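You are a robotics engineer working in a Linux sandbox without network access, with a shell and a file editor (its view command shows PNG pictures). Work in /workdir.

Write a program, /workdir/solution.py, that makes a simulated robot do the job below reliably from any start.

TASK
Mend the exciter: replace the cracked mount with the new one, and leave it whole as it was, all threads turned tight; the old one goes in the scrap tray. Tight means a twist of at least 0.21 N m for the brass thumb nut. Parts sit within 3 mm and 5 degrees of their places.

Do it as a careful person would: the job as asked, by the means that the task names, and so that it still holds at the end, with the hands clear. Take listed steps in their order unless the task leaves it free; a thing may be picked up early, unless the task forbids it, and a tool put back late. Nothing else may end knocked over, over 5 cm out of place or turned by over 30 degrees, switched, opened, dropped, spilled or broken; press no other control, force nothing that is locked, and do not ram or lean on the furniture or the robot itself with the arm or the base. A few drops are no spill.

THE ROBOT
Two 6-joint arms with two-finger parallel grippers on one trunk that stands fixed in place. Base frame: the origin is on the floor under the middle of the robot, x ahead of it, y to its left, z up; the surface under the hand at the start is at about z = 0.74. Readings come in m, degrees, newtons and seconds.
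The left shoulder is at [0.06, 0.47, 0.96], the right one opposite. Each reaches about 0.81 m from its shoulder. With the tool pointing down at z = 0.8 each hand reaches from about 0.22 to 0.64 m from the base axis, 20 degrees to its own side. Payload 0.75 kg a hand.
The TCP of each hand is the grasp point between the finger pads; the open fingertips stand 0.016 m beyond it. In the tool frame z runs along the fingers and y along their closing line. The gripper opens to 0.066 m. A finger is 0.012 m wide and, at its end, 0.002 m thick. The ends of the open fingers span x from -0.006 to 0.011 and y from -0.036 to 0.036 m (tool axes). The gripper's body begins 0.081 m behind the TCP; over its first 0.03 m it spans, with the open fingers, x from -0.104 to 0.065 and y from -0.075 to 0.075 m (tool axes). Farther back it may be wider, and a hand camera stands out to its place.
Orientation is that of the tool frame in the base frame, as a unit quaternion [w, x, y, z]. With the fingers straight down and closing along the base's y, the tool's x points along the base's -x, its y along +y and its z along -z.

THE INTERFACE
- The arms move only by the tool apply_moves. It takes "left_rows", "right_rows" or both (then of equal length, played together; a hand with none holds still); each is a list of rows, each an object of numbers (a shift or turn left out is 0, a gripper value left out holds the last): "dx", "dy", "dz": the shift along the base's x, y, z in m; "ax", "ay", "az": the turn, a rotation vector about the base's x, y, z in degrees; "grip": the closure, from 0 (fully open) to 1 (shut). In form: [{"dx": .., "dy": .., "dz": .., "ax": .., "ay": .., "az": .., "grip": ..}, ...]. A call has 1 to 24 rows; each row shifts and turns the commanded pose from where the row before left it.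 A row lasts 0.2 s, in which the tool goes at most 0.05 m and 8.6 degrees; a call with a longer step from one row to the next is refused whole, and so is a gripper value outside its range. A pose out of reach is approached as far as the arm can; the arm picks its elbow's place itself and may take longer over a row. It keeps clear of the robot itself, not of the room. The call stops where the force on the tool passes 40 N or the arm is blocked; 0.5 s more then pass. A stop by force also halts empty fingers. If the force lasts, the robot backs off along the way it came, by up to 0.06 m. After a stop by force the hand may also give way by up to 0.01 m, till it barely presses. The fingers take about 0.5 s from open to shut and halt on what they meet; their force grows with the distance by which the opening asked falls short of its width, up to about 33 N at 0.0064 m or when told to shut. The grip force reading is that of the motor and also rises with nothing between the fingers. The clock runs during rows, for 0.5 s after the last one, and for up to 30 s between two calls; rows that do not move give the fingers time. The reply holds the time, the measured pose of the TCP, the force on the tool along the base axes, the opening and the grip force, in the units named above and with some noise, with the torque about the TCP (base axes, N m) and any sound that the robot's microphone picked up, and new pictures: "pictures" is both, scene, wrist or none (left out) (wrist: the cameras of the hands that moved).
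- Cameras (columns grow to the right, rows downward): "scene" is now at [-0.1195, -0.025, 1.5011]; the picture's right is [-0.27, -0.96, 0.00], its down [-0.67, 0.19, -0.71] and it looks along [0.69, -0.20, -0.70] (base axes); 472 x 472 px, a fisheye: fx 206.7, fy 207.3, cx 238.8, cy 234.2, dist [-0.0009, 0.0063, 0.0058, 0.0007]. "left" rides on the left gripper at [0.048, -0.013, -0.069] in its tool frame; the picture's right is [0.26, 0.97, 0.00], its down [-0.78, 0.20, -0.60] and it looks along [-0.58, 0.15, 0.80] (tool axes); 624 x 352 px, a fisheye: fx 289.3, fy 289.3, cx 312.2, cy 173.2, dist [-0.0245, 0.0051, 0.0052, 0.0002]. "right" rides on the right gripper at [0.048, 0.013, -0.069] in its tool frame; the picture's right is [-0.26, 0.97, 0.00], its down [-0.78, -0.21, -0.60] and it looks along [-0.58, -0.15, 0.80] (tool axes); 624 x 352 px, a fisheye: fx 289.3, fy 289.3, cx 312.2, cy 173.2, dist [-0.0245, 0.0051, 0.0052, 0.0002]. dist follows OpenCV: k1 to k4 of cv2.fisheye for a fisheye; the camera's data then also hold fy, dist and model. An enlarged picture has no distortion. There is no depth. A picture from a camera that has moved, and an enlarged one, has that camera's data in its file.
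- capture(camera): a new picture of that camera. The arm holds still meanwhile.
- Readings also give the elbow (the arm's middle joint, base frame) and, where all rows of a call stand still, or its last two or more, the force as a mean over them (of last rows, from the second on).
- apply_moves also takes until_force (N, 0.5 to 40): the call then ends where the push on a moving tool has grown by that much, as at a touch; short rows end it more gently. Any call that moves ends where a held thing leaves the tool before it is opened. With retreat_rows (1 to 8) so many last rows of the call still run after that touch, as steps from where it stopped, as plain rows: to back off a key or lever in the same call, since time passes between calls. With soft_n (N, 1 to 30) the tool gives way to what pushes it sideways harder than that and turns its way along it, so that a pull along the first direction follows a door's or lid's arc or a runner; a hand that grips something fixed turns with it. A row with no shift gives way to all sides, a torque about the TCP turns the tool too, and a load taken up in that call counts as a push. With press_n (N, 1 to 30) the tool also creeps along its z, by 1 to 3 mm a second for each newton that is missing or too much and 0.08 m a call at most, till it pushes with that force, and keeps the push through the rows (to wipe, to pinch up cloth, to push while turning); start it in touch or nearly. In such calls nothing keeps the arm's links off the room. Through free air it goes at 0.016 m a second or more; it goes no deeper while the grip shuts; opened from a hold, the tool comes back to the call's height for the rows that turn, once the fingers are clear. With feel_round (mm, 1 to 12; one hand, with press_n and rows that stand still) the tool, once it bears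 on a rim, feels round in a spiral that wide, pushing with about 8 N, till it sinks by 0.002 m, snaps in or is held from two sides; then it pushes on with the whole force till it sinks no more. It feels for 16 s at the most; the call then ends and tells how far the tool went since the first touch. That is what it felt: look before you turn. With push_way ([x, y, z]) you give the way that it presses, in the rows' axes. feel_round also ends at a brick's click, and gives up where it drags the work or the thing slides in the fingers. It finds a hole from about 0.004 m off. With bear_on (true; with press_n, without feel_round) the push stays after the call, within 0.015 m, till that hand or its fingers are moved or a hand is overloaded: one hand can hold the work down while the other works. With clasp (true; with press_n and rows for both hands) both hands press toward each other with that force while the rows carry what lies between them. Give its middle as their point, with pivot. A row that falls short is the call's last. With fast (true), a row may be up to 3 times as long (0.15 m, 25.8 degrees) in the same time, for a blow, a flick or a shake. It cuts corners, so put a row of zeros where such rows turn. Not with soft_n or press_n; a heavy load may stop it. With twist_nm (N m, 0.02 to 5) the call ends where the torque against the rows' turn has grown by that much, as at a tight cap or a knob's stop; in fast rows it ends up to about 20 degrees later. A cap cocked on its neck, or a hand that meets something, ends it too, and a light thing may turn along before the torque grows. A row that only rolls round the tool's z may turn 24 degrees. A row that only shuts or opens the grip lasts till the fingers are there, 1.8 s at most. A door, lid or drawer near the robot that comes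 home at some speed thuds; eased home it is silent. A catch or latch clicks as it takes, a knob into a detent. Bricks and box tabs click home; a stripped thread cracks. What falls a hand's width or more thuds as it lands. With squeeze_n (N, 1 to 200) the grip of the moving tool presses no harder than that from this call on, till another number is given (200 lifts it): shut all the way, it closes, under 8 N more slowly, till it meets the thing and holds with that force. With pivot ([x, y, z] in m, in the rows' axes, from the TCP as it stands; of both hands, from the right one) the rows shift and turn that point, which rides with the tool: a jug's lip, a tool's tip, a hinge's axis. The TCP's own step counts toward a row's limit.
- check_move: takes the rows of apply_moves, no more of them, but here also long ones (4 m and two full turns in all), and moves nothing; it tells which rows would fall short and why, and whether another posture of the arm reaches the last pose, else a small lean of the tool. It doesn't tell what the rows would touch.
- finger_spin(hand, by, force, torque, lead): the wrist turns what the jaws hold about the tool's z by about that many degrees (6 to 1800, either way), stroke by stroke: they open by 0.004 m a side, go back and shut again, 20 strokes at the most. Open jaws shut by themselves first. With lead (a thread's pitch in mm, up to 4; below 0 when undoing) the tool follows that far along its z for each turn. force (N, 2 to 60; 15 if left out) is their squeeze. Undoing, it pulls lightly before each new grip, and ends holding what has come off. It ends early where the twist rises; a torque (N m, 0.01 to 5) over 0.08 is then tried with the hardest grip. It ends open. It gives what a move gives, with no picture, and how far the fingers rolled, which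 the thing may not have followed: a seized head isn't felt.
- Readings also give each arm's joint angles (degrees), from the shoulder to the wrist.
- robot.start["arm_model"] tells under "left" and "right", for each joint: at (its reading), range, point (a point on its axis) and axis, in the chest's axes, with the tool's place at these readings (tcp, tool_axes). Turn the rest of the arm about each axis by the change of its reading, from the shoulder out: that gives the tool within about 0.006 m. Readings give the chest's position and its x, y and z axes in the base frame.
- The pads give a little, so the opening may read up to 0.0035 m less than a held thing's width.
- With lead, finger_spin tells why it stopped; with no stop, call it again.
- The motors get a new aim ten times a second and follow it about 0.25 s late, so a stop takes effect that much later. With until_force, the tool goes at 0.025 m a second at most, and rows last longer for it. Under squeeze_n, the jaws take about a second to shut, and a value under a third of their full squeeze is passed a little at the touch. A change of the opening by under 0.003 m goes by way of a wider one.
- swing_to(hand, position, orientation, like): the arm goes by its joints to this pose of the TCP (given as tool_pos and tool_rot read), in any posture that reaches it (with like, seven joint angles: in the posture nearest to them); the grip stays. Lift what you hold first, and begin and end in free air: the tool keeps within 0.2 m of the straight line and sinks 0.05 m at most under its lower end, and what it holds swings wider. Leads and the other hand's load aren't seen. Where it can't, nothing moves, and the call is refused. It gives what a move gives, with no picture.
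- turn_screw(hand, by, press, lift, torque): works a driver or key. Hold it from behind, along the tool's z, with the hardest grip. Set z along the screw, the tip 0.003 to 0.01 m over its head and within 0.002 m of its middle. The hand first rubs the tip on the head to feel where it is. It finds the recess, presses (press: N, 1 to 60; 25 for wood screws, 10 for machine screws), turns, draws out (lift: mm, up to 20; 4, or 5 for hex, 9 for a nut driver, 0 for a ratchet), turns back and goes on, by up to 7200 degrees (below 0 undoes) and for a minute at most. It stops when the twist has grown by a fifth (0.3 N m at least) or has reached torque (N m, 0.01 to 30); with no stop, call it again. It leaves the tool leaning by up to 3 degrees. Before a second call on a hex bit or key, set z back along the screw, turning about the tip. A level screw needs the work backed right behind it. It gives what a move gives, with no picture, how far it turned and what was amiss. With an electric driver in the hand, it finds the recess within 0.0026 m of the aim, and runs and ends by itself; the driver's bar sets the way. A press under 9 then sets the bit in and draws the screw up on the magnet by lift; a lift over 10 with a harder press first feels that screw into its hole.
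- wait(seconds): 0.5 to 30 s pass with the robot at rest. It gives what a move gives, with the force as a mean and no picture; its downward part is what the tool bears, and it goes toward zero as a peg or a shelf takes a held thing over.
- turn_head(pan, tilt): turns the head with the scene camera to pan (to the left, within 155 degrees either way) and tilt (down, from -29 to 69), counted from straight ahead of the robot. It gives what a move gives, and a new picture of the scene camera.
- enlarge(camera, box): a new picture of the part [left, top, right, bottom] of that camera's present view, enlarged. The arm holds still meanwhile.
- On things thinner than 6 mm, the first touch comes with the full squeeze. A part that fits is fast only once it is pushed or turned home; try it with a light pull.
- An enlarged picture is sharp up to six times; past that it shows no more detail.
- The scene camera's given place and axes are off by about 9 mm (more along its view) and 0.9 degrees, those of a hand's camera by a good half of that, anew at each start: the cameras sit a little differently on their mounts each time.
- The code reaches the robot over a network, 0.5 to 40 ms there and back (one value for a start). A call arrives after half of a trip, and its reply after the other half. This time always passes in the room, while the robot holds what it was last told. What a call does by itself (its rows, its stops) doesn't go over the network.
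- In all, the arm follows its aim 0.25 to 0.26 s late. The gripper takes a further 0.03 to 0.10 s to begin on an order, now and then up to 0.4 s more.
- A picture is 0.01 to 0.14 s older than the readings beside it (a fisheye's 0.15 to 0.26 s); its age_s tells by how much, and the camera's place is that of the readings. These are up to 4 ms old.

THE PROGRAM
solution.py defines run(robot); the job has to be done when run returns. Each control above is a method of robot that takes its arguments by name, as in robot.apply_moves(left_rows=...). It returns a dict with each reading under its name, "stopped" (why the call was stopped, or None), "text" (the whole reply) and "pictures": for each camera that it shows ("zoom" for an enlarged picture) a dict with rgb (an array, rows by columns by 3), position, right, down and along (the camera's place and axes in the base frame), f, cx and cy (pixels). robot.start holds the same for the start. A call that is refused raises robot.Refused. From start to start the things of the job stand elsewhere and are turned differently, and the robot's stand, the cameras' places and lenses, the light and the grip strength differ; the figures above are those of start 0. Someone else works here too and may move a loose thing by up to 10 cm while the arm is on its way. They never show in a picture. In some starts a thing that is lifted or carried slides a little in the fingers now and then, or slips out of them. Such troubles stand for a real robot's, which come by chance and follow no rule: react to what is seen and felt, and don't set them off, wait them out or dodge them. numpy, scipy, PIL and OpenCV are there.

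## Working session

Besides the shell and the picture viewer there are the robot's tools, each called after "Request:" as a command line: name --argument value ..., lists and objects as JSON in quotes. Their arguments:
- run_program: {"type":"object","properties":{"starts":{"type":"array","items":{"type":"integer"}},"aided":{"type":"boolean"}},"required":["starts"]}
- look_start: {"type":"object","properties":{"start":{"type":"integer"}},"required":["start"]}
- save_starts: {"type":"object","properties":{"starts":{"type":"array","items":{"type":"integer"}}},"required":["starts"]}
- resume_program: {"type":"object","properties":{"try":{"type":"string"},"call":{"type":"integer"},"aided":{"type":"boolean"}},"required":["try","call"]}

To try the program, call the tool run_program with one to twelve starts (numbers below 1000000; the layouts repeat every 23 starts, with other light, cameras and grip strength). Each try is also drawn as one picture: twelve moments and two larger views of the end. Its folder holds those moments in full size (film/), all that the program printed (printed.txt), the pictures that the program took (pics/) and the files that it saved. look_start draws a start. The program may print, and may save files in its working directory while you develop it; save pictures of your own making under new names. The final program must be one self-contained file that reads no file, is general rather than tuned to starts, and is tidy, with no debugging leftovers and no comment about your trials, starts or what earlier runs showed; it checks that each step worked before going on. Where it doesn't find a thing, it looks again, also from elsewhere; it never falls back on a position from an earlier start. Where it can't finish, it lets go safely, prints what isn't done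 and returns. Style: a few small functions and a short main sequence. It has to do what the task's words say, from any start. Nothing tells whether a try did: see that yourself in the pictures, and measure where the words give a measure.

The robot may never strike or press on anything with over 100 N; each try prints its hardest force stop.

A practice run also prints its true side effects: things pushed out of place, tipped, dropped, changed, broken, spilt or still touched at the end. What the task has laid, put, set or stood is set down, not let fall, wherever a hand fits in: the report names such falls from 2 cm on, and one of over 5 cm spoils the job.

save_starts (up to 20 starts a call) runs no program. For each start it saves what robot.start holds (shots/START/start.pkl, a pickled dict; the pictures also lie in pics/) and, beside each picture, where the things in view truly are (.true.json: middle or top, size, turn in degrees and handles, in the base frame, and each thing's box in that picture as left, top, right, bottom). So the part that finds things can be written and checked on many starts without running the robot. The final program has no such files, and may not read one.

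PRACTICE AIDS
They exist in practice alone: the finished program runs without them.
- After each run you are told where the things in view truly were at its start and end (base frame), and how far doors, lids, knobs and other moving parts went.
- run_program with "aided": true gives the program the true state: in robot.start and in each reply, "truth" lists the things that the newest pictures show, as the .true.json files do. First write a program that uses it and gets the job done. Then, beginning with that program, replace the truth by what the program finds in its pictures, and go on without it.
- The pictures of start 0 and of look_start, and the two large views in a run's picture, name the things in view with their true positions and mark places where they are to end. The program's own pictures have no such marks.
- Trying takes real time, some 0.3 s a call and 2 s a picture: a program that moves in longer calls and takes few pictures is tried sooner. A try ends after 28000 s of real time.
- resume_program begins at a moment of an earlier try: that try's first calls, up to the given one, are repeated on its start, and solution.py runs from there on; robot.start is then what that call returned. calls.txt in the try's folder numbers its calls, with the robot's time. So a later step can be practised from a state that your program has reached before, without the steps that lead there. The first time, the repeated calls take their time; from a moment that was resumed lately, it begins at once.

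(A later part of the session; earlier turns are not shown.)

```bash
cd /workdir/dev; cat p7*.py dbg.py sumr.py over.py ed.py
```

```text
# ---------------------------------------------------------------- carrying

FIRM, GENTLE = 200, 9


def reach_for(scene, hand, part, goal):
    """Lower the open fingers round a part, to the pose that goal() gives once it has been seen from close by."""
    hand.grip(WIDTH[part.kind] + ROOM, squeeze_n=FIRM)
    above = 0.038 if part.kind == "platform" else 0.018 if tilt_of(part.frame()) < 45 else 0.032
    scene.travel(hand, raised(goal(), above + 0.03))
    scene.watch(hand, part.on or part)
    hand.move(raised(goal(), above))
    scene.watch(hand, part.on or part)
    hand.settle(goal(), 0.002, 1)
    hand.move(goal(), pace=0.008)
    hand.settle(goal(), 0.0012, 0.002)
    st(hand, 'at')  # DBG


def grips(hand, part):
    return -0.008 < hand.gap - WIDTH[part.kind] < 0.003


def squeeze_for(scene, part):
    """A small part binds on its stud unless the fingers let it find its own way."""
    return GENTLE if part.kind in ROUND and scene.stud_under(part) is not None else FIRM


def take(scene, part, end):
    """Pick a part up so that it can be put at a frame. Gives the plan for that."""
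    way = plan(scene, part, part.frame(), end)
    note('PLAN', part.name, end[:3, 3] * 1e3, way.cost, way.hand and way.hand.side, *way[2:])  # DBG
    if way.cost > 500:
        raise Trouble(f"the {part.name} is out of reach")
    hand = scene.use(way.hand)
    reach_for(scene, hand, part, lambda: tool_at(grip_point(part, part.frame()), way.take, way.lean))
    hand.play([0, hand.order, hand.order], squeeze_n=squeeze_for(scene, part))
    st(hand, 'shut')  # DBG
    if not grips(hand, part):
        raise scene.lose(part)
    part.set(part.frame(), hand)
    hand.load = LOAD.copy() if part.kind == "platform" else None
    hand.move(raised(hand.frame(), CLEAR - part.frame()[2, 3]), pace=0.012)
    hand.play([hand.order], squeeze_n=FIRM)
    st(hand, 'lifted')  # DBG
    scene.watch(hand, part)
    if part.frame()[2, 3] < CLEAR - 0.015:
        raise Trouble(f"the {part.name} does not come up")
    return way


def holding(part, frame, heading):
    """The tool's pose that holds a part at a frame.

    A round part is turned to suit the hand's heading, and is left aslant where the hand cannot lean far enough.
    """
    tool = inv(part.place)
    if part.kind == "platform":
        return frame @ tool
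    upright = pose(axes=turn([0, 0, 90 - heading_of(tool[:3, 1])]))
    lean = heading_of((upright @ tool)[[2, 0], 2] * [-1, 1])
    aslant = pose(axes=turn([0, 0, heading]) @ turn([0, lean - np.clip(lean, *LEANS), 0])) @ upright
    return landed(part, aslant, frame[:3, 3]) @ tool


def let_go(hand, part):
    hand.load = None
    hand.relax()
    hand.grip(WIDTH[part.kind] + ROOM, squeeze_n=FIRM)
    hand.move(raised(hand.frame(), 0.045 if part.kind == "platform" else 0.035), pace=0.01)


def put(scene, part, place, heading):
    """Set the part in the hand down at a place on the board or in the tray."""
    hand = part.on
    if place.on:
        scene.travel(hand, raised(holding(part, place.frame(), heading), 0.06))
        scene.watch(hand, place.on, part)
        hand.move(raised(holding(part, place.frame(), heading), 0.02))
    else:
        scene.travel(hand, raised(holding(part, place.frame(), heading), 0.02))
    scene.watch(hand, part)
    hand.move(raised(holding(part, place.frame(), heading), -0.004), pace=0.006, touching=True)
    st(hand, 'down'); note('  part', offset(part.frame(), place.frame())[:3] * 1e3, tilt_of(part.frame()))  # DBG
    if part.corners(part.frame())[:, 2].min() > place.frame()[2, 3] + 0.008:
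        raise Trouble(f"the {part.name} does not come down")
    aslant = tilt_of(part.frame()) > 12
    part.set(levelled(part.frame(), place.frame()[2, 3]), None)
    let_go(hand, part)
    view = scene.look(hand, part)
    shot(scene, view, 'put')  # DBG
    if aslant or not scene.locate(view, part):
        scene.lose(part, view)
        scene.find(part)


def shift(scene, part, place):
    put(scene, part, place, take(scene, part, place.frame()).put)


def stand_up(scene, part, onward):
    """Put a part on its foot, if it is not; from its head that takes two goes."""
    for _ in range(6):
        if tilt_of(part.frame()) < 8:
            return
        shift(scene, part, parking(scene, part, onward))
    raise Trouble(f"the {part.name} does not stand up")


def bring(scene, part, end):
    """Where no hand can carry a part to a frame in one go, take it halfway first."""
    for _ in range(2):
        stand_up(scene, part, end)
        if plan(scene, part, part.frame(), end).cost < 25:
            return
        shift(scene, part, parking(scene, part, end))


def over_stud(scene, y, height=STUD_TOP):
    return scene.bed.frame() @ pose((0, y, height))


def take_off(scene, part, y):
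    """Lay a part of the exciter aside on the board, leaving room there for the platform."""
    if part.kind == "nut" and part.on is scene.bed:
        unscrew(scene, part)
    kept = [parking(scene, scene.platform, over_stud(scene, 0))] if part is not scene.platform else []
    shift(scene, part, parking(scene, part, over_stud(scene, y), kept))
    stand_up(scene, part, over_stud(scene, y))


def in_tray(scene, part):
    middle = part.corners(inv(scene.tray.frame()) @ part.frame()).mean(0)
    return (np.abs(middle) < [0.04, 0.05, 0.03]).all()


def scrap(scene, part):
    place = Part(part.name, pose((0, 0, 0.004)), scene.tray)
    if tilt_of(part.frame()) < 8 or not in_tray(scene, part):
        bring(scene, part, place.frame())
        shift(scene, part, place)
    if not in_tray(scene, part):
        raise Trouble(f"the {part.name} is not in the tray")


def off_stud(scene, part, y, height):
    """How far a part is from a height on the stud at y."""
    where(scene, part.on, part, y)  # DBG
    return (inv(over_stud(scene, y, height)) @ part.frame())[:3, 3]


def slip_on(scene, part, y, heading):
    """Get the part in the hand over the tip of the stud. The platform hides the studs, so look from aside first."""
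    hand = part.on

    def goal(above):
        return holding(part, over_stud(scene, y, STUD_TOP + above), heading)

    aside = 0.5 * offset(hand.frame(), goal(0.022)) * (part.kind == "platform") * [1, 1, 0, 1, 1, 1]
    for _ in range(5):
        scene.travel(hand, nudged(goal(0.022), aside))
        scene.watch(hand, scene.bed, part)
        if aside.any():
            hand.move(goal(0.022))
        hand.move(goal(0.006))
        scene.watch(hand, scene.bed, part)
        hand.settle(goal(0.004), 0.0008, 0.003)
        off_stud(scene, part, y, STUD_TOP)  # DBG
        hand.feel(goal(0), 600 * (part.kind == "platform"))
        scene.watch(hand, scene.bed, part)
        miss = off_stud(scene, part, y, STUD_TOP)
        if miss[2] < -0.0025 and norm(miss[:2]) < 0.003:
            return
    raise Trouble(f"the {part.name} does not go on")


def slide_down(scene, part, y, heading, seat):
    hand = part.on
    hand.play([hand.order], squeeze_n=squeeze_for(scene, part))
    for _ in range(3):
        hand.move(holding(part, over_stud(scene, y, seat - 0.004), heading), pace=0.006, touching=True)
        scene.watch(hand, scene.bed, part)
        if norm(off_stud(scene, part, y, seat)) < 0.004:
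            return
    raise Trouble(f"the {part.name} does not go down")


def put_on(scene, part, y):
    """Put a part on the stud at y, or the platform on both."""
    seat = SEATS[part.kind] + THREAD * (part.kind == "nut")
    bring(scene, part, over_stud(scene, y))
    way = take(scene, part, over_stud(scene, y))
    slip_on(scene, part, y, way.put)
    slide_down(scene, part, y, way.put, seat)
    part.place, part.on = pose((0, y, seat)), scene.bed
    let_go(way.hand, part)
    if abs(gauge(scene, way.hand, part) - seat) > 0.003:
        raise scene.lose(part)
    if part.kind != "nut":
        part.place = pose((0, y, seat))


def gauge(scene, hand, part):
    """Measure how high a part sits on its stud."""
    view, y = scene.look(hand, part, pushed=True), scene.stud_under(part)
    for thing, spread in ((scene.bed, FLAT), (part, np.array([0.0004, 0.0004, 0.002, 0.3, 0.3, 0.1]))):
        if not scene.locate(view, thing, spread):
            shot(scene, view, 'lost')  # DBG
            raise scene.lose(thing, view)
    if part.place[2, 3] < SEATS[part.kind] - 0.004:
        raise scene.lose(part, view)
    part.place = pose((0, y, part.place[2, 3]))
    note('  GAUGE', part.name, (part.place[2, 3] - SEATS[part.kind]) * 1e3); shot(scene, view, 'gauge')  # DBG
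    return part.place[2, 3]


# ---------------------------------------------------------------- the thumb nuts

THREAD = 0.007
SEATING, TIGHT = 0.12, 0.33


def nut_pose(scene, hand, nut):
    """The hand on a nut, leaning no more than its reach asks."""
    point = over_stud(scene, scene.stud_under(nut), (SEATS["nut"] + nut.place[2, 3]) / 2 + 0.007)[:3, 3]
    low, bearing = point * [1, 1, 0] + [0, 0, 0.07], hand.bearing(point)
    lean = next((lean for lean in range(35) if hand.stretch(tool_at(low, bearing, lean)) < 0.56 + lean / 1500), 35)
    return tool_at(point, bearing, lean) @ pose((0.001, 0, 0))


def reach_nut(scene, nut):
    hand = scene.use(min(scene.hands, key=lambda hand: hand.distance(nut.frame()[:3, 3])))
    reach_for(scene, hand, nut, lambda: nut_pose(scene, hand, nut))
    return hand


def wind(hand, goal):
    """Open the fingers and roll them round to a pose."""
    if not hand.synced:
        hand.grip(0.04)
        hand.sync()
    hand.play([0.04, hand.rolled(angles(inv(hand.frame()) @ goal)[2])])


def stroke(hand, goal, degrees, squeeze, pace=22, **stop):
    """Grip a nut and turn it, by pace degrees in a row. False if the turn was cut short."""
    start = goal @ pose(axes=turn([0, 0, -degrees / 2]))
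    wind(hand, start)
    hand.settle(start, 0.002, 0.0025)
    turns = np.linspace(0, degrees, int(abs(degrees) / pace) + 2)[1:]
    done = hand.play([0, *map(hand.rolled, turns)], squeeze_n=squeeze, **stop)
    st(hand, '  stroke'); truth(hand)  # DBG
    return done


def spin(scene, hand, nut, way, **options):
    """Run a nut a turn and a half along its thread with a light grip, down or up. False if it has got nowhere."""
    last, goal = nut.place[2, 3], nut_pose(scene, hand, nut)
    span = 100 if tilt_of(goal) > 164 else 72
    free = all(stroke(hand, goal, way * span, 11, **options) for _ in range(round(500 / span)))
    wind(hand, goal)
    return (last - gauge(scene, hand, nut)) * way > 0.0005 and free


def unscrew(scene, nut):
    hand = reach_nut(scene, nut)
    stroke(hand, nut_pose(scene, hand, nut), -40, FIRM, pace=8)
    for _ in range(14):
        near_end = nut.place[2, 3] > SEATS["nut"] + THREAD - 0.001
        if not spin(scene, hand, nut, -1) and near_end:
            return
    raise Trouble(f"the {nut.name} does not come undone")


def tighten(scene, nut):
    """Run a nut down, slowly at the end, and turn it on with the hardest grip until the twist is reached.

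    A leaning hand feels more twist than the nut gets, so a last few degrees follow.
    """
    hand = reach_nut(scene, nut)
    for _ in range(20):
        careful = dict(pace=8, twist_nm=SEATING) if nut.place[2, 3] < SEATS["nut"] + 0.003 else {}
        if spin(scene, hand, nut, 1, **careful) or nut.place[2, 3] > SEATS["nut"] + 0.0015:
            continue
        stroke(hand, nut_pose(scene, hand, nut), 24, FIRM, pace=1.5, twist_nm=TIGHT)
        if "torque" in (hand.reply["stopped"] or ""):
            hand.play([hand.rolled(degrees) for degrees in range(2, 9, 2)])
            st(hand, 'tight'); truth(hand)  # DBG
            hand.grip(WIDTH["nut"] + ROOM)
            hand.sync()
            let_go(hand, nut)
            return gauge(scene, hand, nut)
    raise Trouble(f"the {nut.name} does not get tight")


# ---------------------------------------------------------------- the job

def release(scene):
    """Set down what is held, let go of all else and lift the hands."""
    for hand in scene.hands:
        part = scene.held(hand)
        if part and grips(hand, part):
            hand.play([hand.order], squeeze_n=squeeze_for(scene, part))
            put(scene, part, parking(scene, part, part.frame()), heading_of(hand.frame()[:3, 1]) - 90)
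        elif part:
            part.set(part.frame(), None)
            scene.lose(part)
            hand.load = None
        if hand.frame()[2, 3] < CLEAR + 0.04:
            hand.grip(min(max(hand.gap + 0.01, 0.04), OPEN))
            hand.sync()
            hand.move(raised(hand.frame(), CLEAR + 0.05 - hand.frame()[2, 3]))


def attempt(scene, step, *things):
    """Do a step; where it fails, let go, seek what has been lost and try again."""
    trouble = None
    for _ in range(10):
        try:
            if trouble:
                release(scene)
                for part in list(scene.missing):
                    scene.find(part)
            return step(scene, *things)
        except (Trouble, scene.robot.Refused) as error:
            trouble = error
            note('TROUBLE', step.__name__, str(error)); print('TROUBLE', step.__name__, str(error)[:90])  # DBG
    raise Trouble(trouble)


def steps(scene):
    """The job, step by step: what each one is, its function and what it works on."""
    yield "find the exciter", Scene.find_exciter
    for part in (scene.tray, scene.spare):
        yield f"find the {part.name}", Scene.find, part
    stacks = list(zip(STUDS.values(), scene.nuts, scene.bushes))
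    for y, nut, bush in stacks[::-1]:
        yield f"take off the {nut.name}", take_off, nut, y
        yield f"take off the {bush.name}", take_off, bush, y
    yield "take off the platform", take_off, scene.platform, 0
    yield "find the cracked mount", Scene.find_cracked
    yield "put the cracked mount in the tray", scrap, scene.cracked
    yield "put on the new mount", put_on, scene.spare, STUDS[scene.cracked.name.split()[0]]
    yield "put on the platform", put_on, scene.platform, 0
    for y, nut, bush in stacks:
        yield f"put on the {bush.name}", put_on, bush, y
        yield f"put on the {nut.name}", put_on, nut, y
        yield f"tighten the {nut.name}", tighten, nut


import pickle, os, time
np.set_printoptions(precision=4, suppress=True, linewidth=170)
MM = np.array([1e3, 1e3, 1e3, 1, 1, 1])
def fmt(a):
    if isinstance(a, np.ndarray): return '['+' '.join('%.1f' % x for x in a.ravel())+']'
    return '%.2f' % a if isinstance(a, float) else str(a)
_out = open('notes.txt', 'w', buffering=1)
def note(*a): _out.write(' '.join(map(fmt, a))+'\n')
class Log:
    def __init__(s, robot): s.r = robot; s.log = []; s.start = robot.start; s.Refused = robot.Refused
    def __getattr__(s, name):
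        if name.startswith('__'): raise AttributeError(name)
        def f(**kw):
            out = getattr(s.r, name)(**kw)
            rec = {k: v for k, v in out.items() if k != 'pictures'}
            rec['pictures'] = {c: {a: b for a, b in p.items() if a != 'rgb'} for c, p in (out.get('pictures') or {}).items()}
            s.log.append((name, kw, rec))
            return out
        return f
    def save(s): pickle.dump(s.log, open('log.pkl', 'wb'))
def extra(o): return [l[:110] for l in o['text'].split('\n') if not l.startswith(('left', 'right', 'chest', 'head', 'clock', 'stops so far'))]
def st(h, tag=''):
    o = h.reply; note(tag, h.side[0], 'tip', carry(h.frame(), TIP)*1e3, 'z', h.frame()[:2, 2]*57.3, 'F', np.array(o[h.side+'_contact_force']), 'Tz', o[h.side+'_ft_torque'][2], 'gap', h.gap*1e3, o[h.side+'_gripper_force'], 'q6 %.1f t %.1f' % (h.joints[5], o['clock']), extra(o) or '')
def truth(hand):
    T = hand.reply.get('truth') or []
    bed = [t for t in T if t['name'] == 'exciter bed']; nut = sorted([t for t in T if t['name'] == 'brass thumb nut'], key=lambda t: norm(np.array(t['centre']) - carry(hand.reading, TIP)))
    if bed and nut: note('     TRUE bed', np.array(bed[0]['centre'][:2]) * 1e3, bed[0]['yaw'], 'nut', nut[0]['centre'][2] * 1e3, (nut[0]['yaw'] - bed[0]['yaw']) % 360)
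def where(scene, hand, part, y):
    local = inv(scene.bed.frame()) @ part.frame(); o = hand.reply
    line = ('  WHERE', (local[:3, 3] - [0, y, STUD_TOP])*1e3, local[:2, 2]*57.3, heading_of(local[:2, 0]), 'F', np.array(o[hand.side+'_contact_force']), 'gap', hand.gap*1e3, o['clock'])
    if o['clock'] != where.last: note(*line)
    where.last = o['clock']
where.last = 0
def shot(scene, v, tag):
    shot.n += 1; im = v.rgb[..., ::-1].copy(); note('  shot', shot.n)
    P, _ = v.contour([p.thing() for p in scene.parts], v.screens, spacing=5.0)
    for u in v.project(carry(inv(v.pose), P)): cv2.circle(im, tuple(int(x) for x in u*16), 10, (0, 0, 255), -1, cv2.LINE_AA, 4)
    cv2.imwrite(f's{shot.n:03}_{tag}.jpg', im, [cv2.IMWRITE_JPEG_QUALITY, 92])
shot.n = 0
def named(scene): return {p.name: p for p in scene.parts + [scene.tray, scene.spare]} | {h.side: h for h in scene.hands}
def dump(scene, k, result):
    N = named(scene); key = lambda o: next((n for n in N if N[n] is o), None)
    pickle.dump(dict(hands=[{a: b for a, b in h.__dict__.items() if a != 'robot'} | {'reply': {a: b for a, b in h.reply.items() if a != 'pictures'}} for h in scene.hands], parts={n: (p.place, key(p.on)) for n, p in N.items() if isinstance(p, Part)},
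                     known=[p.name for p in scene.parts], head=scene.head, wide=scene.wide.__dict__ | {'lab': 0, 'slopes': 0, 'field': 0}, k=k, result=key(result)), open(f'ck{k:02}.ck', 'wb'))
    note('CHECKPOINT', k, 'calls', len(scene.robot.log), 't', scene.robot.log[-1][2].get('clock'))
def undump(scene, D):
    N = named(scene)
    for h, d in zip(scene.hands, D['hands']): h.__dict__.update(d); h.read(scene.robot.start) if 'left_tool_pos' in scene.robot.start else 0
    for n, (place, on) in D['parts'].items(): N[n].place, N[n].on = place, N.get(on)
    scene.parts = [N[n] for n in D['known']]; scene.head = D['head']; scene.wide = View.__new__(View); scene.wide.__dict__.update(D['wide'])
    return N.get(D['result'])
def run(robot):
    import traceback
    r = Log(robot); D = None; words = 'start'
    if RESUME: D = pickle.load(open(RESUME, 'rb')); r.start = dict(pickle.load(open('/workdir/shots/0/start.pkl', 'rb')), **robot.start)
    scene = Scene(r); k = 0
    try:
        if D: undump(scene, D); scene.cracked = scene.mounts[0]
        if 'experiment' in globals(): words = 'experiment'; experiment(scene)
        for k, (words, *step) in enumerate(steps(scene), 1):
            if D and k <= globals().get('DONE', D['k']): continue
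            if k > STOP: break
            note('STEP', k, words); attempt(scene, *step); dump(scene, k, None)
        scene.clear(); print('all done')
    except Exception as e:
        print('FAILED', words, traceback.format_exc()[-250:]); note(traceback.format_exc())
    finally:
        r.save()
# compact summary of a run's notes
import sys, re
for d in sys.argv[1:]:
    print('==', d); line=''; feel=0; low=9
    for l in open(d+'/notes.txt'):
        w=l.split()
        if not w: continue
        if w[0]=='STEP': line=f'{w[1]:>2} {" ".join(w[-2:])}:'; low=9
        elif w[0]=='PLAN': m=re.search(r'\] (\S+) (\S+) (\S+)',l); line+=f' P({m[1][:-3]},{m[2][0]},{m[3].split(".")[0]})'
        elif w[0]=='SPOT' and 'platform' not in l or w[0]=='SPOT' and 'platform' in line: m=re.search(r'\[(\S+) (\S+)\]',l); line+=f' @{m[1][:-2]},{m[2][:-2]}'
        elif w[0]=='feel': feel+=1
        elif w[0]=='WHERE' and feel: line+=f' f{feel}'; feel=0
        elif w[0]=='GAUGE': line+=' '+w[-1][:-1]
        elif w[0]=='NIP': line+=' NIP'+w[1]
        elif w[0]=='TROUBLE': line+=' !'+('slip' if 'left the tool' in l else ' '.join(w[2:])[:50])+'!'
        elif w[0]=='seek': line+='' if line.endswith('s') else ' s'
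        elif w[0]=='look': low=min(low,float(w[-1]))
        elif w[0]=='CHECKPOINT':
            if int(w[1])>3 or '!' in line: print(line, f'[c{w[3]} L{low:.2f}]')
            line=''
    if line: print(line[:600])
# how far past 6 turns each nut was screwed, from the live truth
import pickle, sys, numpy as np
for d in sys.argv[1:]:
    L=pickle.load(open(d+'/log.pkl','rb')); hist={1:[], -1:[]}
    for n,kw,r in L:
        T=r.get('truth') or []; bed=[t for t in T if t['name']=='exciter bed']
        if not bed: continue
        b=bed[0]
        for t in T:
            if t['name']!='brass thumb nut': continue
            dx,dy=np.array(t['centre'][:2])-b['centre'][:2]
            if abs(np.hypot(dx,dy)-0.078)<0.003 and t['centre'][2]>0.815: hist[1 if dy>0 else -1].append((0,t['centre'][2],(t['yaw']-b['yaw'])%360))
    for s,h in hist.items():
        k=max([i for i,x in enumerate(h) if x[1]>0.83], default=None)
        if k is None: continue
        h=h[k+1:]; y=np.array([x[2] for x in h]); dd=-((np.diff(y)+180)%360-180)
        k0=next((i for i,v in enumerate(dd) if v>20), None)
        if k0 is None: continue
        c=np.cumsum(dd[k0:])-2160; u=[int(v) for i,v in enumerate(c) if v>-70 and (i==0 or v!=c[i-1])]
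        print(d,'left' if s>0 else 'right','pre',int(dd[:k0].sum()),'past 6 turns:',u)
def sub(f,a,b):
    f='/workdir/dev/'+f; s=open(f).read(); assert s.count(a)==1,(f,a,s.count(a)); open(f,'w').write(s.replace(a,b))
```

View /workdir/start0/pics/000_scene.png

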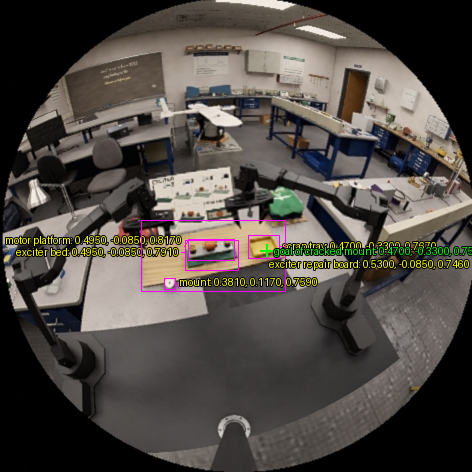

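```bash
cd /workdir; ls runs/034_start0 | head -20; ls runs/034_start0/pics | head -12; python dev/sumr.py runs/034_start0 runs/034_start12 runs/034_start3 runs/034_start13
```

```text
calls.txt
ck01.ck
ck02.ck
ck03.ck
ck04.ck
ck05.ck
ck06.ck
ck07.ck
ck08.ck
ck09.ck
ck10.ck
ck11.ck
ck12.ck
ck13.ck
ck14.ck
ck15.ck
ck16.ck
ck17.ck
ck18.ck
film
000_left.json
000_left.png
000_right.json
000_right.png
000_scene.json
000_scene.png
007_scene.json
007_scene.png
008_zoom.json
008_zoom.png
009_zoom.json
009_zoom.png
== runs/034_start0
 4 right nut: 1.6 3.3 4.1 5.6 6.2 6.5 @10,-150 P(7,r,10) [c121 L0.60]
 5 right bush: @-80,80 P(10,r,15) [c144 L0.57]
 6 left nut: 1.2 2.4 3.5 4.7 6.0 7.1 7.3 @-0,180 P(7,l,25) [c306 L0.60]
 7 left bush: @50,230 P(13,l,25) [c329 L0.67]
 8 the platform: @90,-220 P(4,r,25) [c351 L0.60]
 9 cracked mount: [c354 L9.00]
10 the tray: P(2,r,25) [c379 L0.62]
11 new mount: @-50,230 P(3,l,37) P(3,l,30) !slip! s P(3,l,30) !slip! s P(3,l,30) f2 0.2 [c466 L0.58]
12 the platform: P(4,r,15) f14 f2 0.3 [c523 L0.69]
13 left bush: P(7,l,25) f5 -0.1 [c557 L0.59]
14 left nut: P(7,l,25) f14 f14 f3 7.1 [c636 L0.55]
15 left nut: 6.0 4.4 3.3 1.5 0.1 -0.3 -0.2 -0.1 -0.2 [c792 L0.68]
16 right bush: P(5,r,15) f2 -0.8 [c820 L0.57]
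17 right nut: P(6,r,10) f4 5.9 [c853 L0.55]
18 right nut: 5.7 4.0 2.3 0.7 0.0 0.1 0.1 0.1 0.1 0.1 0.1 0.1 0.1 0.2 0.2 0.1 0.1 -0.1 [c1038 L0.66]
== runs/034_start12
 4 right nut: 1.2 2.8 3.6 5.2 6.9 6.9 @-40,170 P(7,l,25) [c155 L0.67]
 5 right bush: @80,300 P(13,l,25) [c177 L0.79]
 6 left nut: 1.6 3.0 4.5 6.2 7.1 7.0 @-10,300 P(5,l,15) [c297 L0.76]
 7 left bush: @10,150 P(10,l,15) [c319 L0.76]
 8 the platform: @80,180 P(6,l,15) [c342 L0.77]
 9 cracked mount: [c345 L9.00]
10 the tray: @-80,-150 P(0,l,20) P(4,r,25) [c396 L0.61]
11 new mount: P(0,l,15) f4 1.0 [c431 L0.70]
12 the platform: P(5,l,30) !slip! s P(4,l,25) f1 0.0 [c474 L0.77]
13 left bush: P(5,l,15) f5 -0.2 [c507 L0.69]
14 left nut: P(5,l,15) f10 6.5 [c550 L0.70]
15 left nut: 5.9 4.3 2.9 1.1 0.1 0.0 [c635 L0.69]
16 right bush: P(7,l,25) f2 -0.3 [c665 L0.64]
17 right nut: P(7,l,25) f7 6.5 [c702 L0.63]
18 right nut: 5.8 4.0 2.5 1.3 -0.5 -0.8 -0.7 -0.7 -0.6 -0.6 -0.5 [c867 L0.60]
== runs/034_start3
 4 right nut: 1.6 2.9 4.6 6.1 6.7 6.9 @80,-190 P(5,r,15) [c126 L0.73]
 5 right bush: @100,-260 P(9,r,15) [c149 L0.76]
 6 left nut: 1.7 3.0 4.6 5.8 7.0 6.9 @-0,180 P(5,l,15) [c263 L0.70]
 7 left bush: @-20,250 P(9,l,10) [c285 L0.80]
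 8 the platform: @100,170 P(5,l,35) [c306 L0.70]
 9 cracked mount: [c309 L9.00]
10 the tray: @-80,-10 P(0,l,20) P(1,r,15) [c355 L0.70]
11 new mount: P(1,l,15) f2 0.8 [c386 L0.69]
12 the platform: P(15,l,25) !the platform does not come up! @80,220 P(22,l,20) f2 0.0 [c447 L0.70]
13 left bush: P(5,l,15) f2 0.1 [c476 L0.71]
14 left nut: P(5,l,15) f7 7.3 [c514 L0.66]
15 left nut: 6.9 4.9 3.7 2.0 0.3 0.3 0.0 [c605 L0.72]
16 right bush: P(5,r,15) f2 -0.2 [c636 L0.74]
17 right nut: P(5,r,15) f2 7.3 [c667 L0.76]
18 right nut: 6.0 4.4 3.0 1.3 0.1 0.1 0.1 -0.0 [c767 L0.78]
== runs/034_start13
 4 right nut: 1.8 3.1 4.9 6.6 7.8 7.9 @80,-220 P(5,r,15) [c139 L0.71]
 5 right bush: @90,-290 P(9,r,15) [c163 L0.74]
 6 left nut: 1.4 2.9 4.5 5.7 6.2 6.2 @-20,180 P(5,l,15) [c285 L0.59]
 7 left bush: @-40,250 P(9,l,10) [c307 L0.77]
 8 the platform: @100,180 P(4,l,30) [c330 L0.62]
 9 cracked mount: [c333 L9.00]
10 the tray: @-80,-30 P(0,l,20) P(1,r,20) [c379 L0.62]
11 new mount: @-0,300 P(3,l,23) P(0,l,15) f3 0.9 [c434 L0.66]
12 the platform: P(15,l,20) f3 -0.0 [c469 L0.65]
13 left bush: P(5,l,15) f5 -0.2 [c502 L0.65]
14 left nut: P(5,l,15) f4 7.1 [c536 L0.59]
15 left nut: !the bed is not where it was! s !the bed is not where it was! s !the bed is not where it was! s !the bed is not where it was! s !the bed is not where it was! s !the bed is not where it was! s !the bed is not where it was! s !the bed is not where it was! s !the bed is not where it was! s !the bed is not where it was!
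```

```bash
cd /workdir; python - <<'E'
import cv2, numpy as np, glob
ims=[]
for s in (0,12,3,13):
    f=sorted(glob.glob(f'runs/034_start{s}/pics/*_scene.png'))[1]
    im=cv2.imread(f)[130:350,110:370]
    ims.append(cv2.resize(im,None,fx=2.4,fy=2.4,interpolation=cv2.INTER_CUBIC))
cv2.imwrite('dev/m.png',np.vstack([np.hstack(ims[:2]),np.hstack(ims[2:])]))
E
```

```text
(no output)
```

View /workdir/dev/m.png

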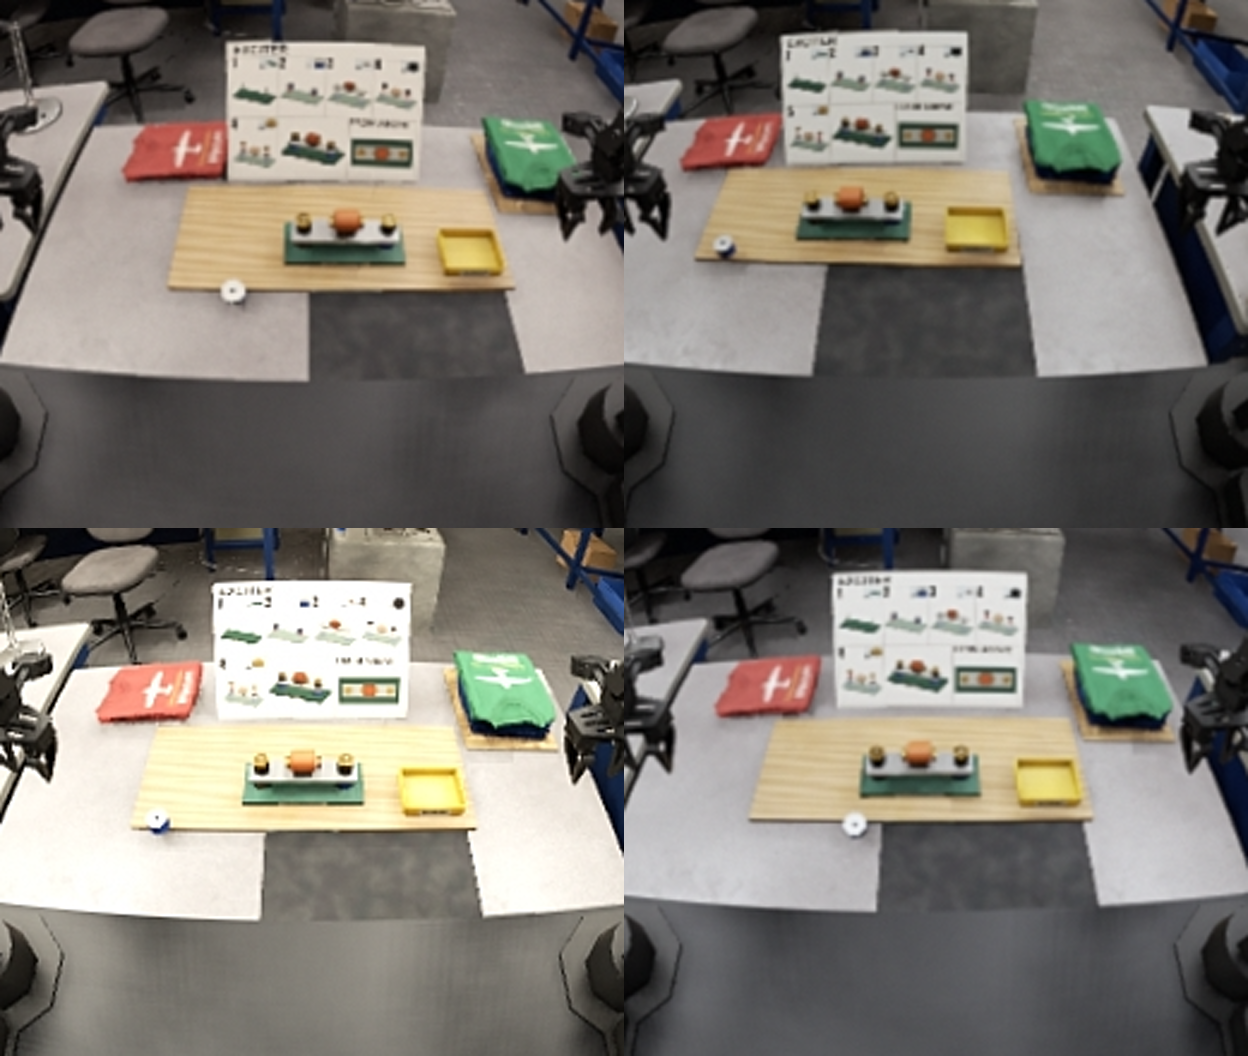

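```bash
cd /workdir/dev; tail -n 40 t15.py t14.py vt.py | cut -c1-220
```

```text
==> t15.py <==
exec(open('vt.py').read())
for s in (0,5,11,12):
    D=pickle.load(open(f'../runs/026_start{s}/ck01.ck','rb'))
    v=View(load(f'../runs/026_start{s}/pics/010_zoom.png')); v.pose=D['head']@v.pose
    things=[(SHAPES['board'],pose()),(SHAPES['bed'],pose())]
    f,_,sh=v.fit(things,pose(),[.002]*3+[.2]*3); v.pose=inv(f)@v.pose
    f,_,sh=v.fit([(SHAPES['tray'],pose())],pose((-.028,-.243,0)),[.003,.003,.0003,.05,.05,1]); print(f[:3,3],sh)

==> t14.py <==
exec(open('vt.py').read())
def rounded(x,y,r,z): 
    return [(a*(x/2-r)+a*r*np.cos(t), b*(y/2-r)+b*r*np.sin(t), z) for a in (-1,1) for b in (-1,1) for t in np.linspace(0,np.pi/2,4)]
def build(g,arg=None):
    s=Solid(rounded(g[0],g[1],g[2],g[3])+rounded(g[4],g[5],g[2],g[6]))
    return [([s],pose())]
items=[]
class U(pickle.Unpickler):
    pass
for s in (0,5,11,12):
    D=pickle.load(open(f'../runs/026_start{s}/ck01.ck','rb'))
    v=View(load(f'../runs/026_start{s}/pics/010_zoom.png')); v.pose=D['head']@v.pose
    things=[(SHAPES['board'],pose()),(SHAPES['bed'],pose())]
    f,_,sh=v.fit(things,pose(),[.002]*3+[.2]*3); v.pose=inv(f)@v.pose
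    g0=pose((-.025,-.245,0))
    items.append(dict(view=v,frame=g0,guess=g0,spread=[.001,.001,.0001,.01,.01,.5]))
g=refine(build,[.1,.12,.008,.03,.1,.12,0],[.003]*7,items,iters=6,reach=3)
ims=[]
for I in items:
    print(I['frame'][:3,3], I['view'].fit(build(g),I['frame'],[.003,.003,.0003,.05,.05,1])[2])
    im=draw(I['view'],[(s,I['frame']@p) for s,p in build(g)],k=3); c=(I['view'].project(carry(inv(I['view'].pose),I['frame'][:3,3]+[0,0,.015]))*3).astype(int)
    ims.append(im[max(c[1]-220,0):c[1]+220,max(c[0]-300,0):c[0]+300])
grid(ims,2)

==> vt.py <==
            out.append((files[i],kw.get('camera',c),last)); i+=1
    assert i==len(files)
    return out
from scipy.spatial import cKDTree
def refine(build, g, sg, items, iters=3, reach=2, verbose=True, refit=True):
    """items: dicts with view, frame, guess, spread, screens, arg. build(g,arg)->things. shared geometry g with prior sd sg"""
    g=np.array(g,float); g0=g.copy(); sg=np.array(sg,float)
    for it in range(iters):
        H=np.diag(1/sg**2); b=(g0-g)/sg**2; rs=[]; back={}
        built={}
        def B(j,arg):
            if (j,arg) not in built: built[j,arg]=build(g+(np.eye(len(g))[j]*1e-4 if j>=0 else 0),arg)
            return built[j,arg]
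        for I in items:
            v=I['view']; W=lambda j:[(s,I['frame']@p) for s,p in B(j,I.get('arg'))]
            P,T=v.contour(W(-1),I.get('screens',()))
            if len(P)<5: continue
            px,n,mo=v.flow(P,T,I['frame'][:3,3]); miss,clear=v.nearest_edges(px,n,reach)
            A=np.einsum('ni,nij->nj',n,mo); G=np.zeros((len(px),len(g)))
            for j in range(len(g)):
                P2,T2=v.contour(W(j),(),spacing=0.7); px2,n2,_=v.flow(P2,T2,I['frame'][:3,3]); d,k=cKDTree(P2).query(P)
                ok=(d<0.003)&(np.abs((T2[k]*T).sum(1))>0.97); dd=P2[k]-P; dd-=(dd*T2[k]).sum(1)[:,None]*T2[k]
                G[:,j]=ok*(A[:,:3]*dd).sum(1)/1e-4*(norm(dd,axis=1)<3e-4)
            w=0.5*clear/(1+(miss/(0.4*reach))**2)**2
            key=I.get('group',id(I))
            if key not in back:
                Pi=np.diag(1/np.array(I['spread'])**2); back[key]=[Pi,-Pi@offset(I['frame'],I['guess']),0]
            K=back[key]; K[0]=K[0]+A.T*w@A; K[1]=K[1]+A.T@(w*miss); K[2]=K[2]+G.T*w@A
            H+=G.T*w@G; b+=G.T@(w*miss); rs.append(np.mean(clear*(np.abs(miss)<0.7)))
        for Hp,bp,C in back.values(): H-=C@np.linalg.solve(Hp,C.T); b-=C@np.linalg.solve(Hp,bp)
        dg=np.linalg.solve(H,b); g+=dg
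        for I in items:
            Hp,bp,C=back[I.get('group',id(I))]; I['frame']=nudged(I['frame'],np.linalg.solve(Hp,bp-C.T@dg))
        if verbose: print(it,'share %.3f'%np.mean(rs),(g*1e3).round(2))
    if verbose: print('sd',(np.sqrt(np.diag(inv(H)))*1e3).round(2))
    return g
def fingers(gap,T=np.eye(4)): return [(FINGERS[s],T@pose((0,s*gap/2,0))) for s in (1,-1)]
def calib(pic,T,gap=0.066):
    v=View(pic); M=inv(T)@v.pose; v.pose=M
    F,C,sh=v.fit(fingers(gap),np.eye(4),[.005,.004,.006,.3,.3,.3]); return inv(F)@M, M, sh
```

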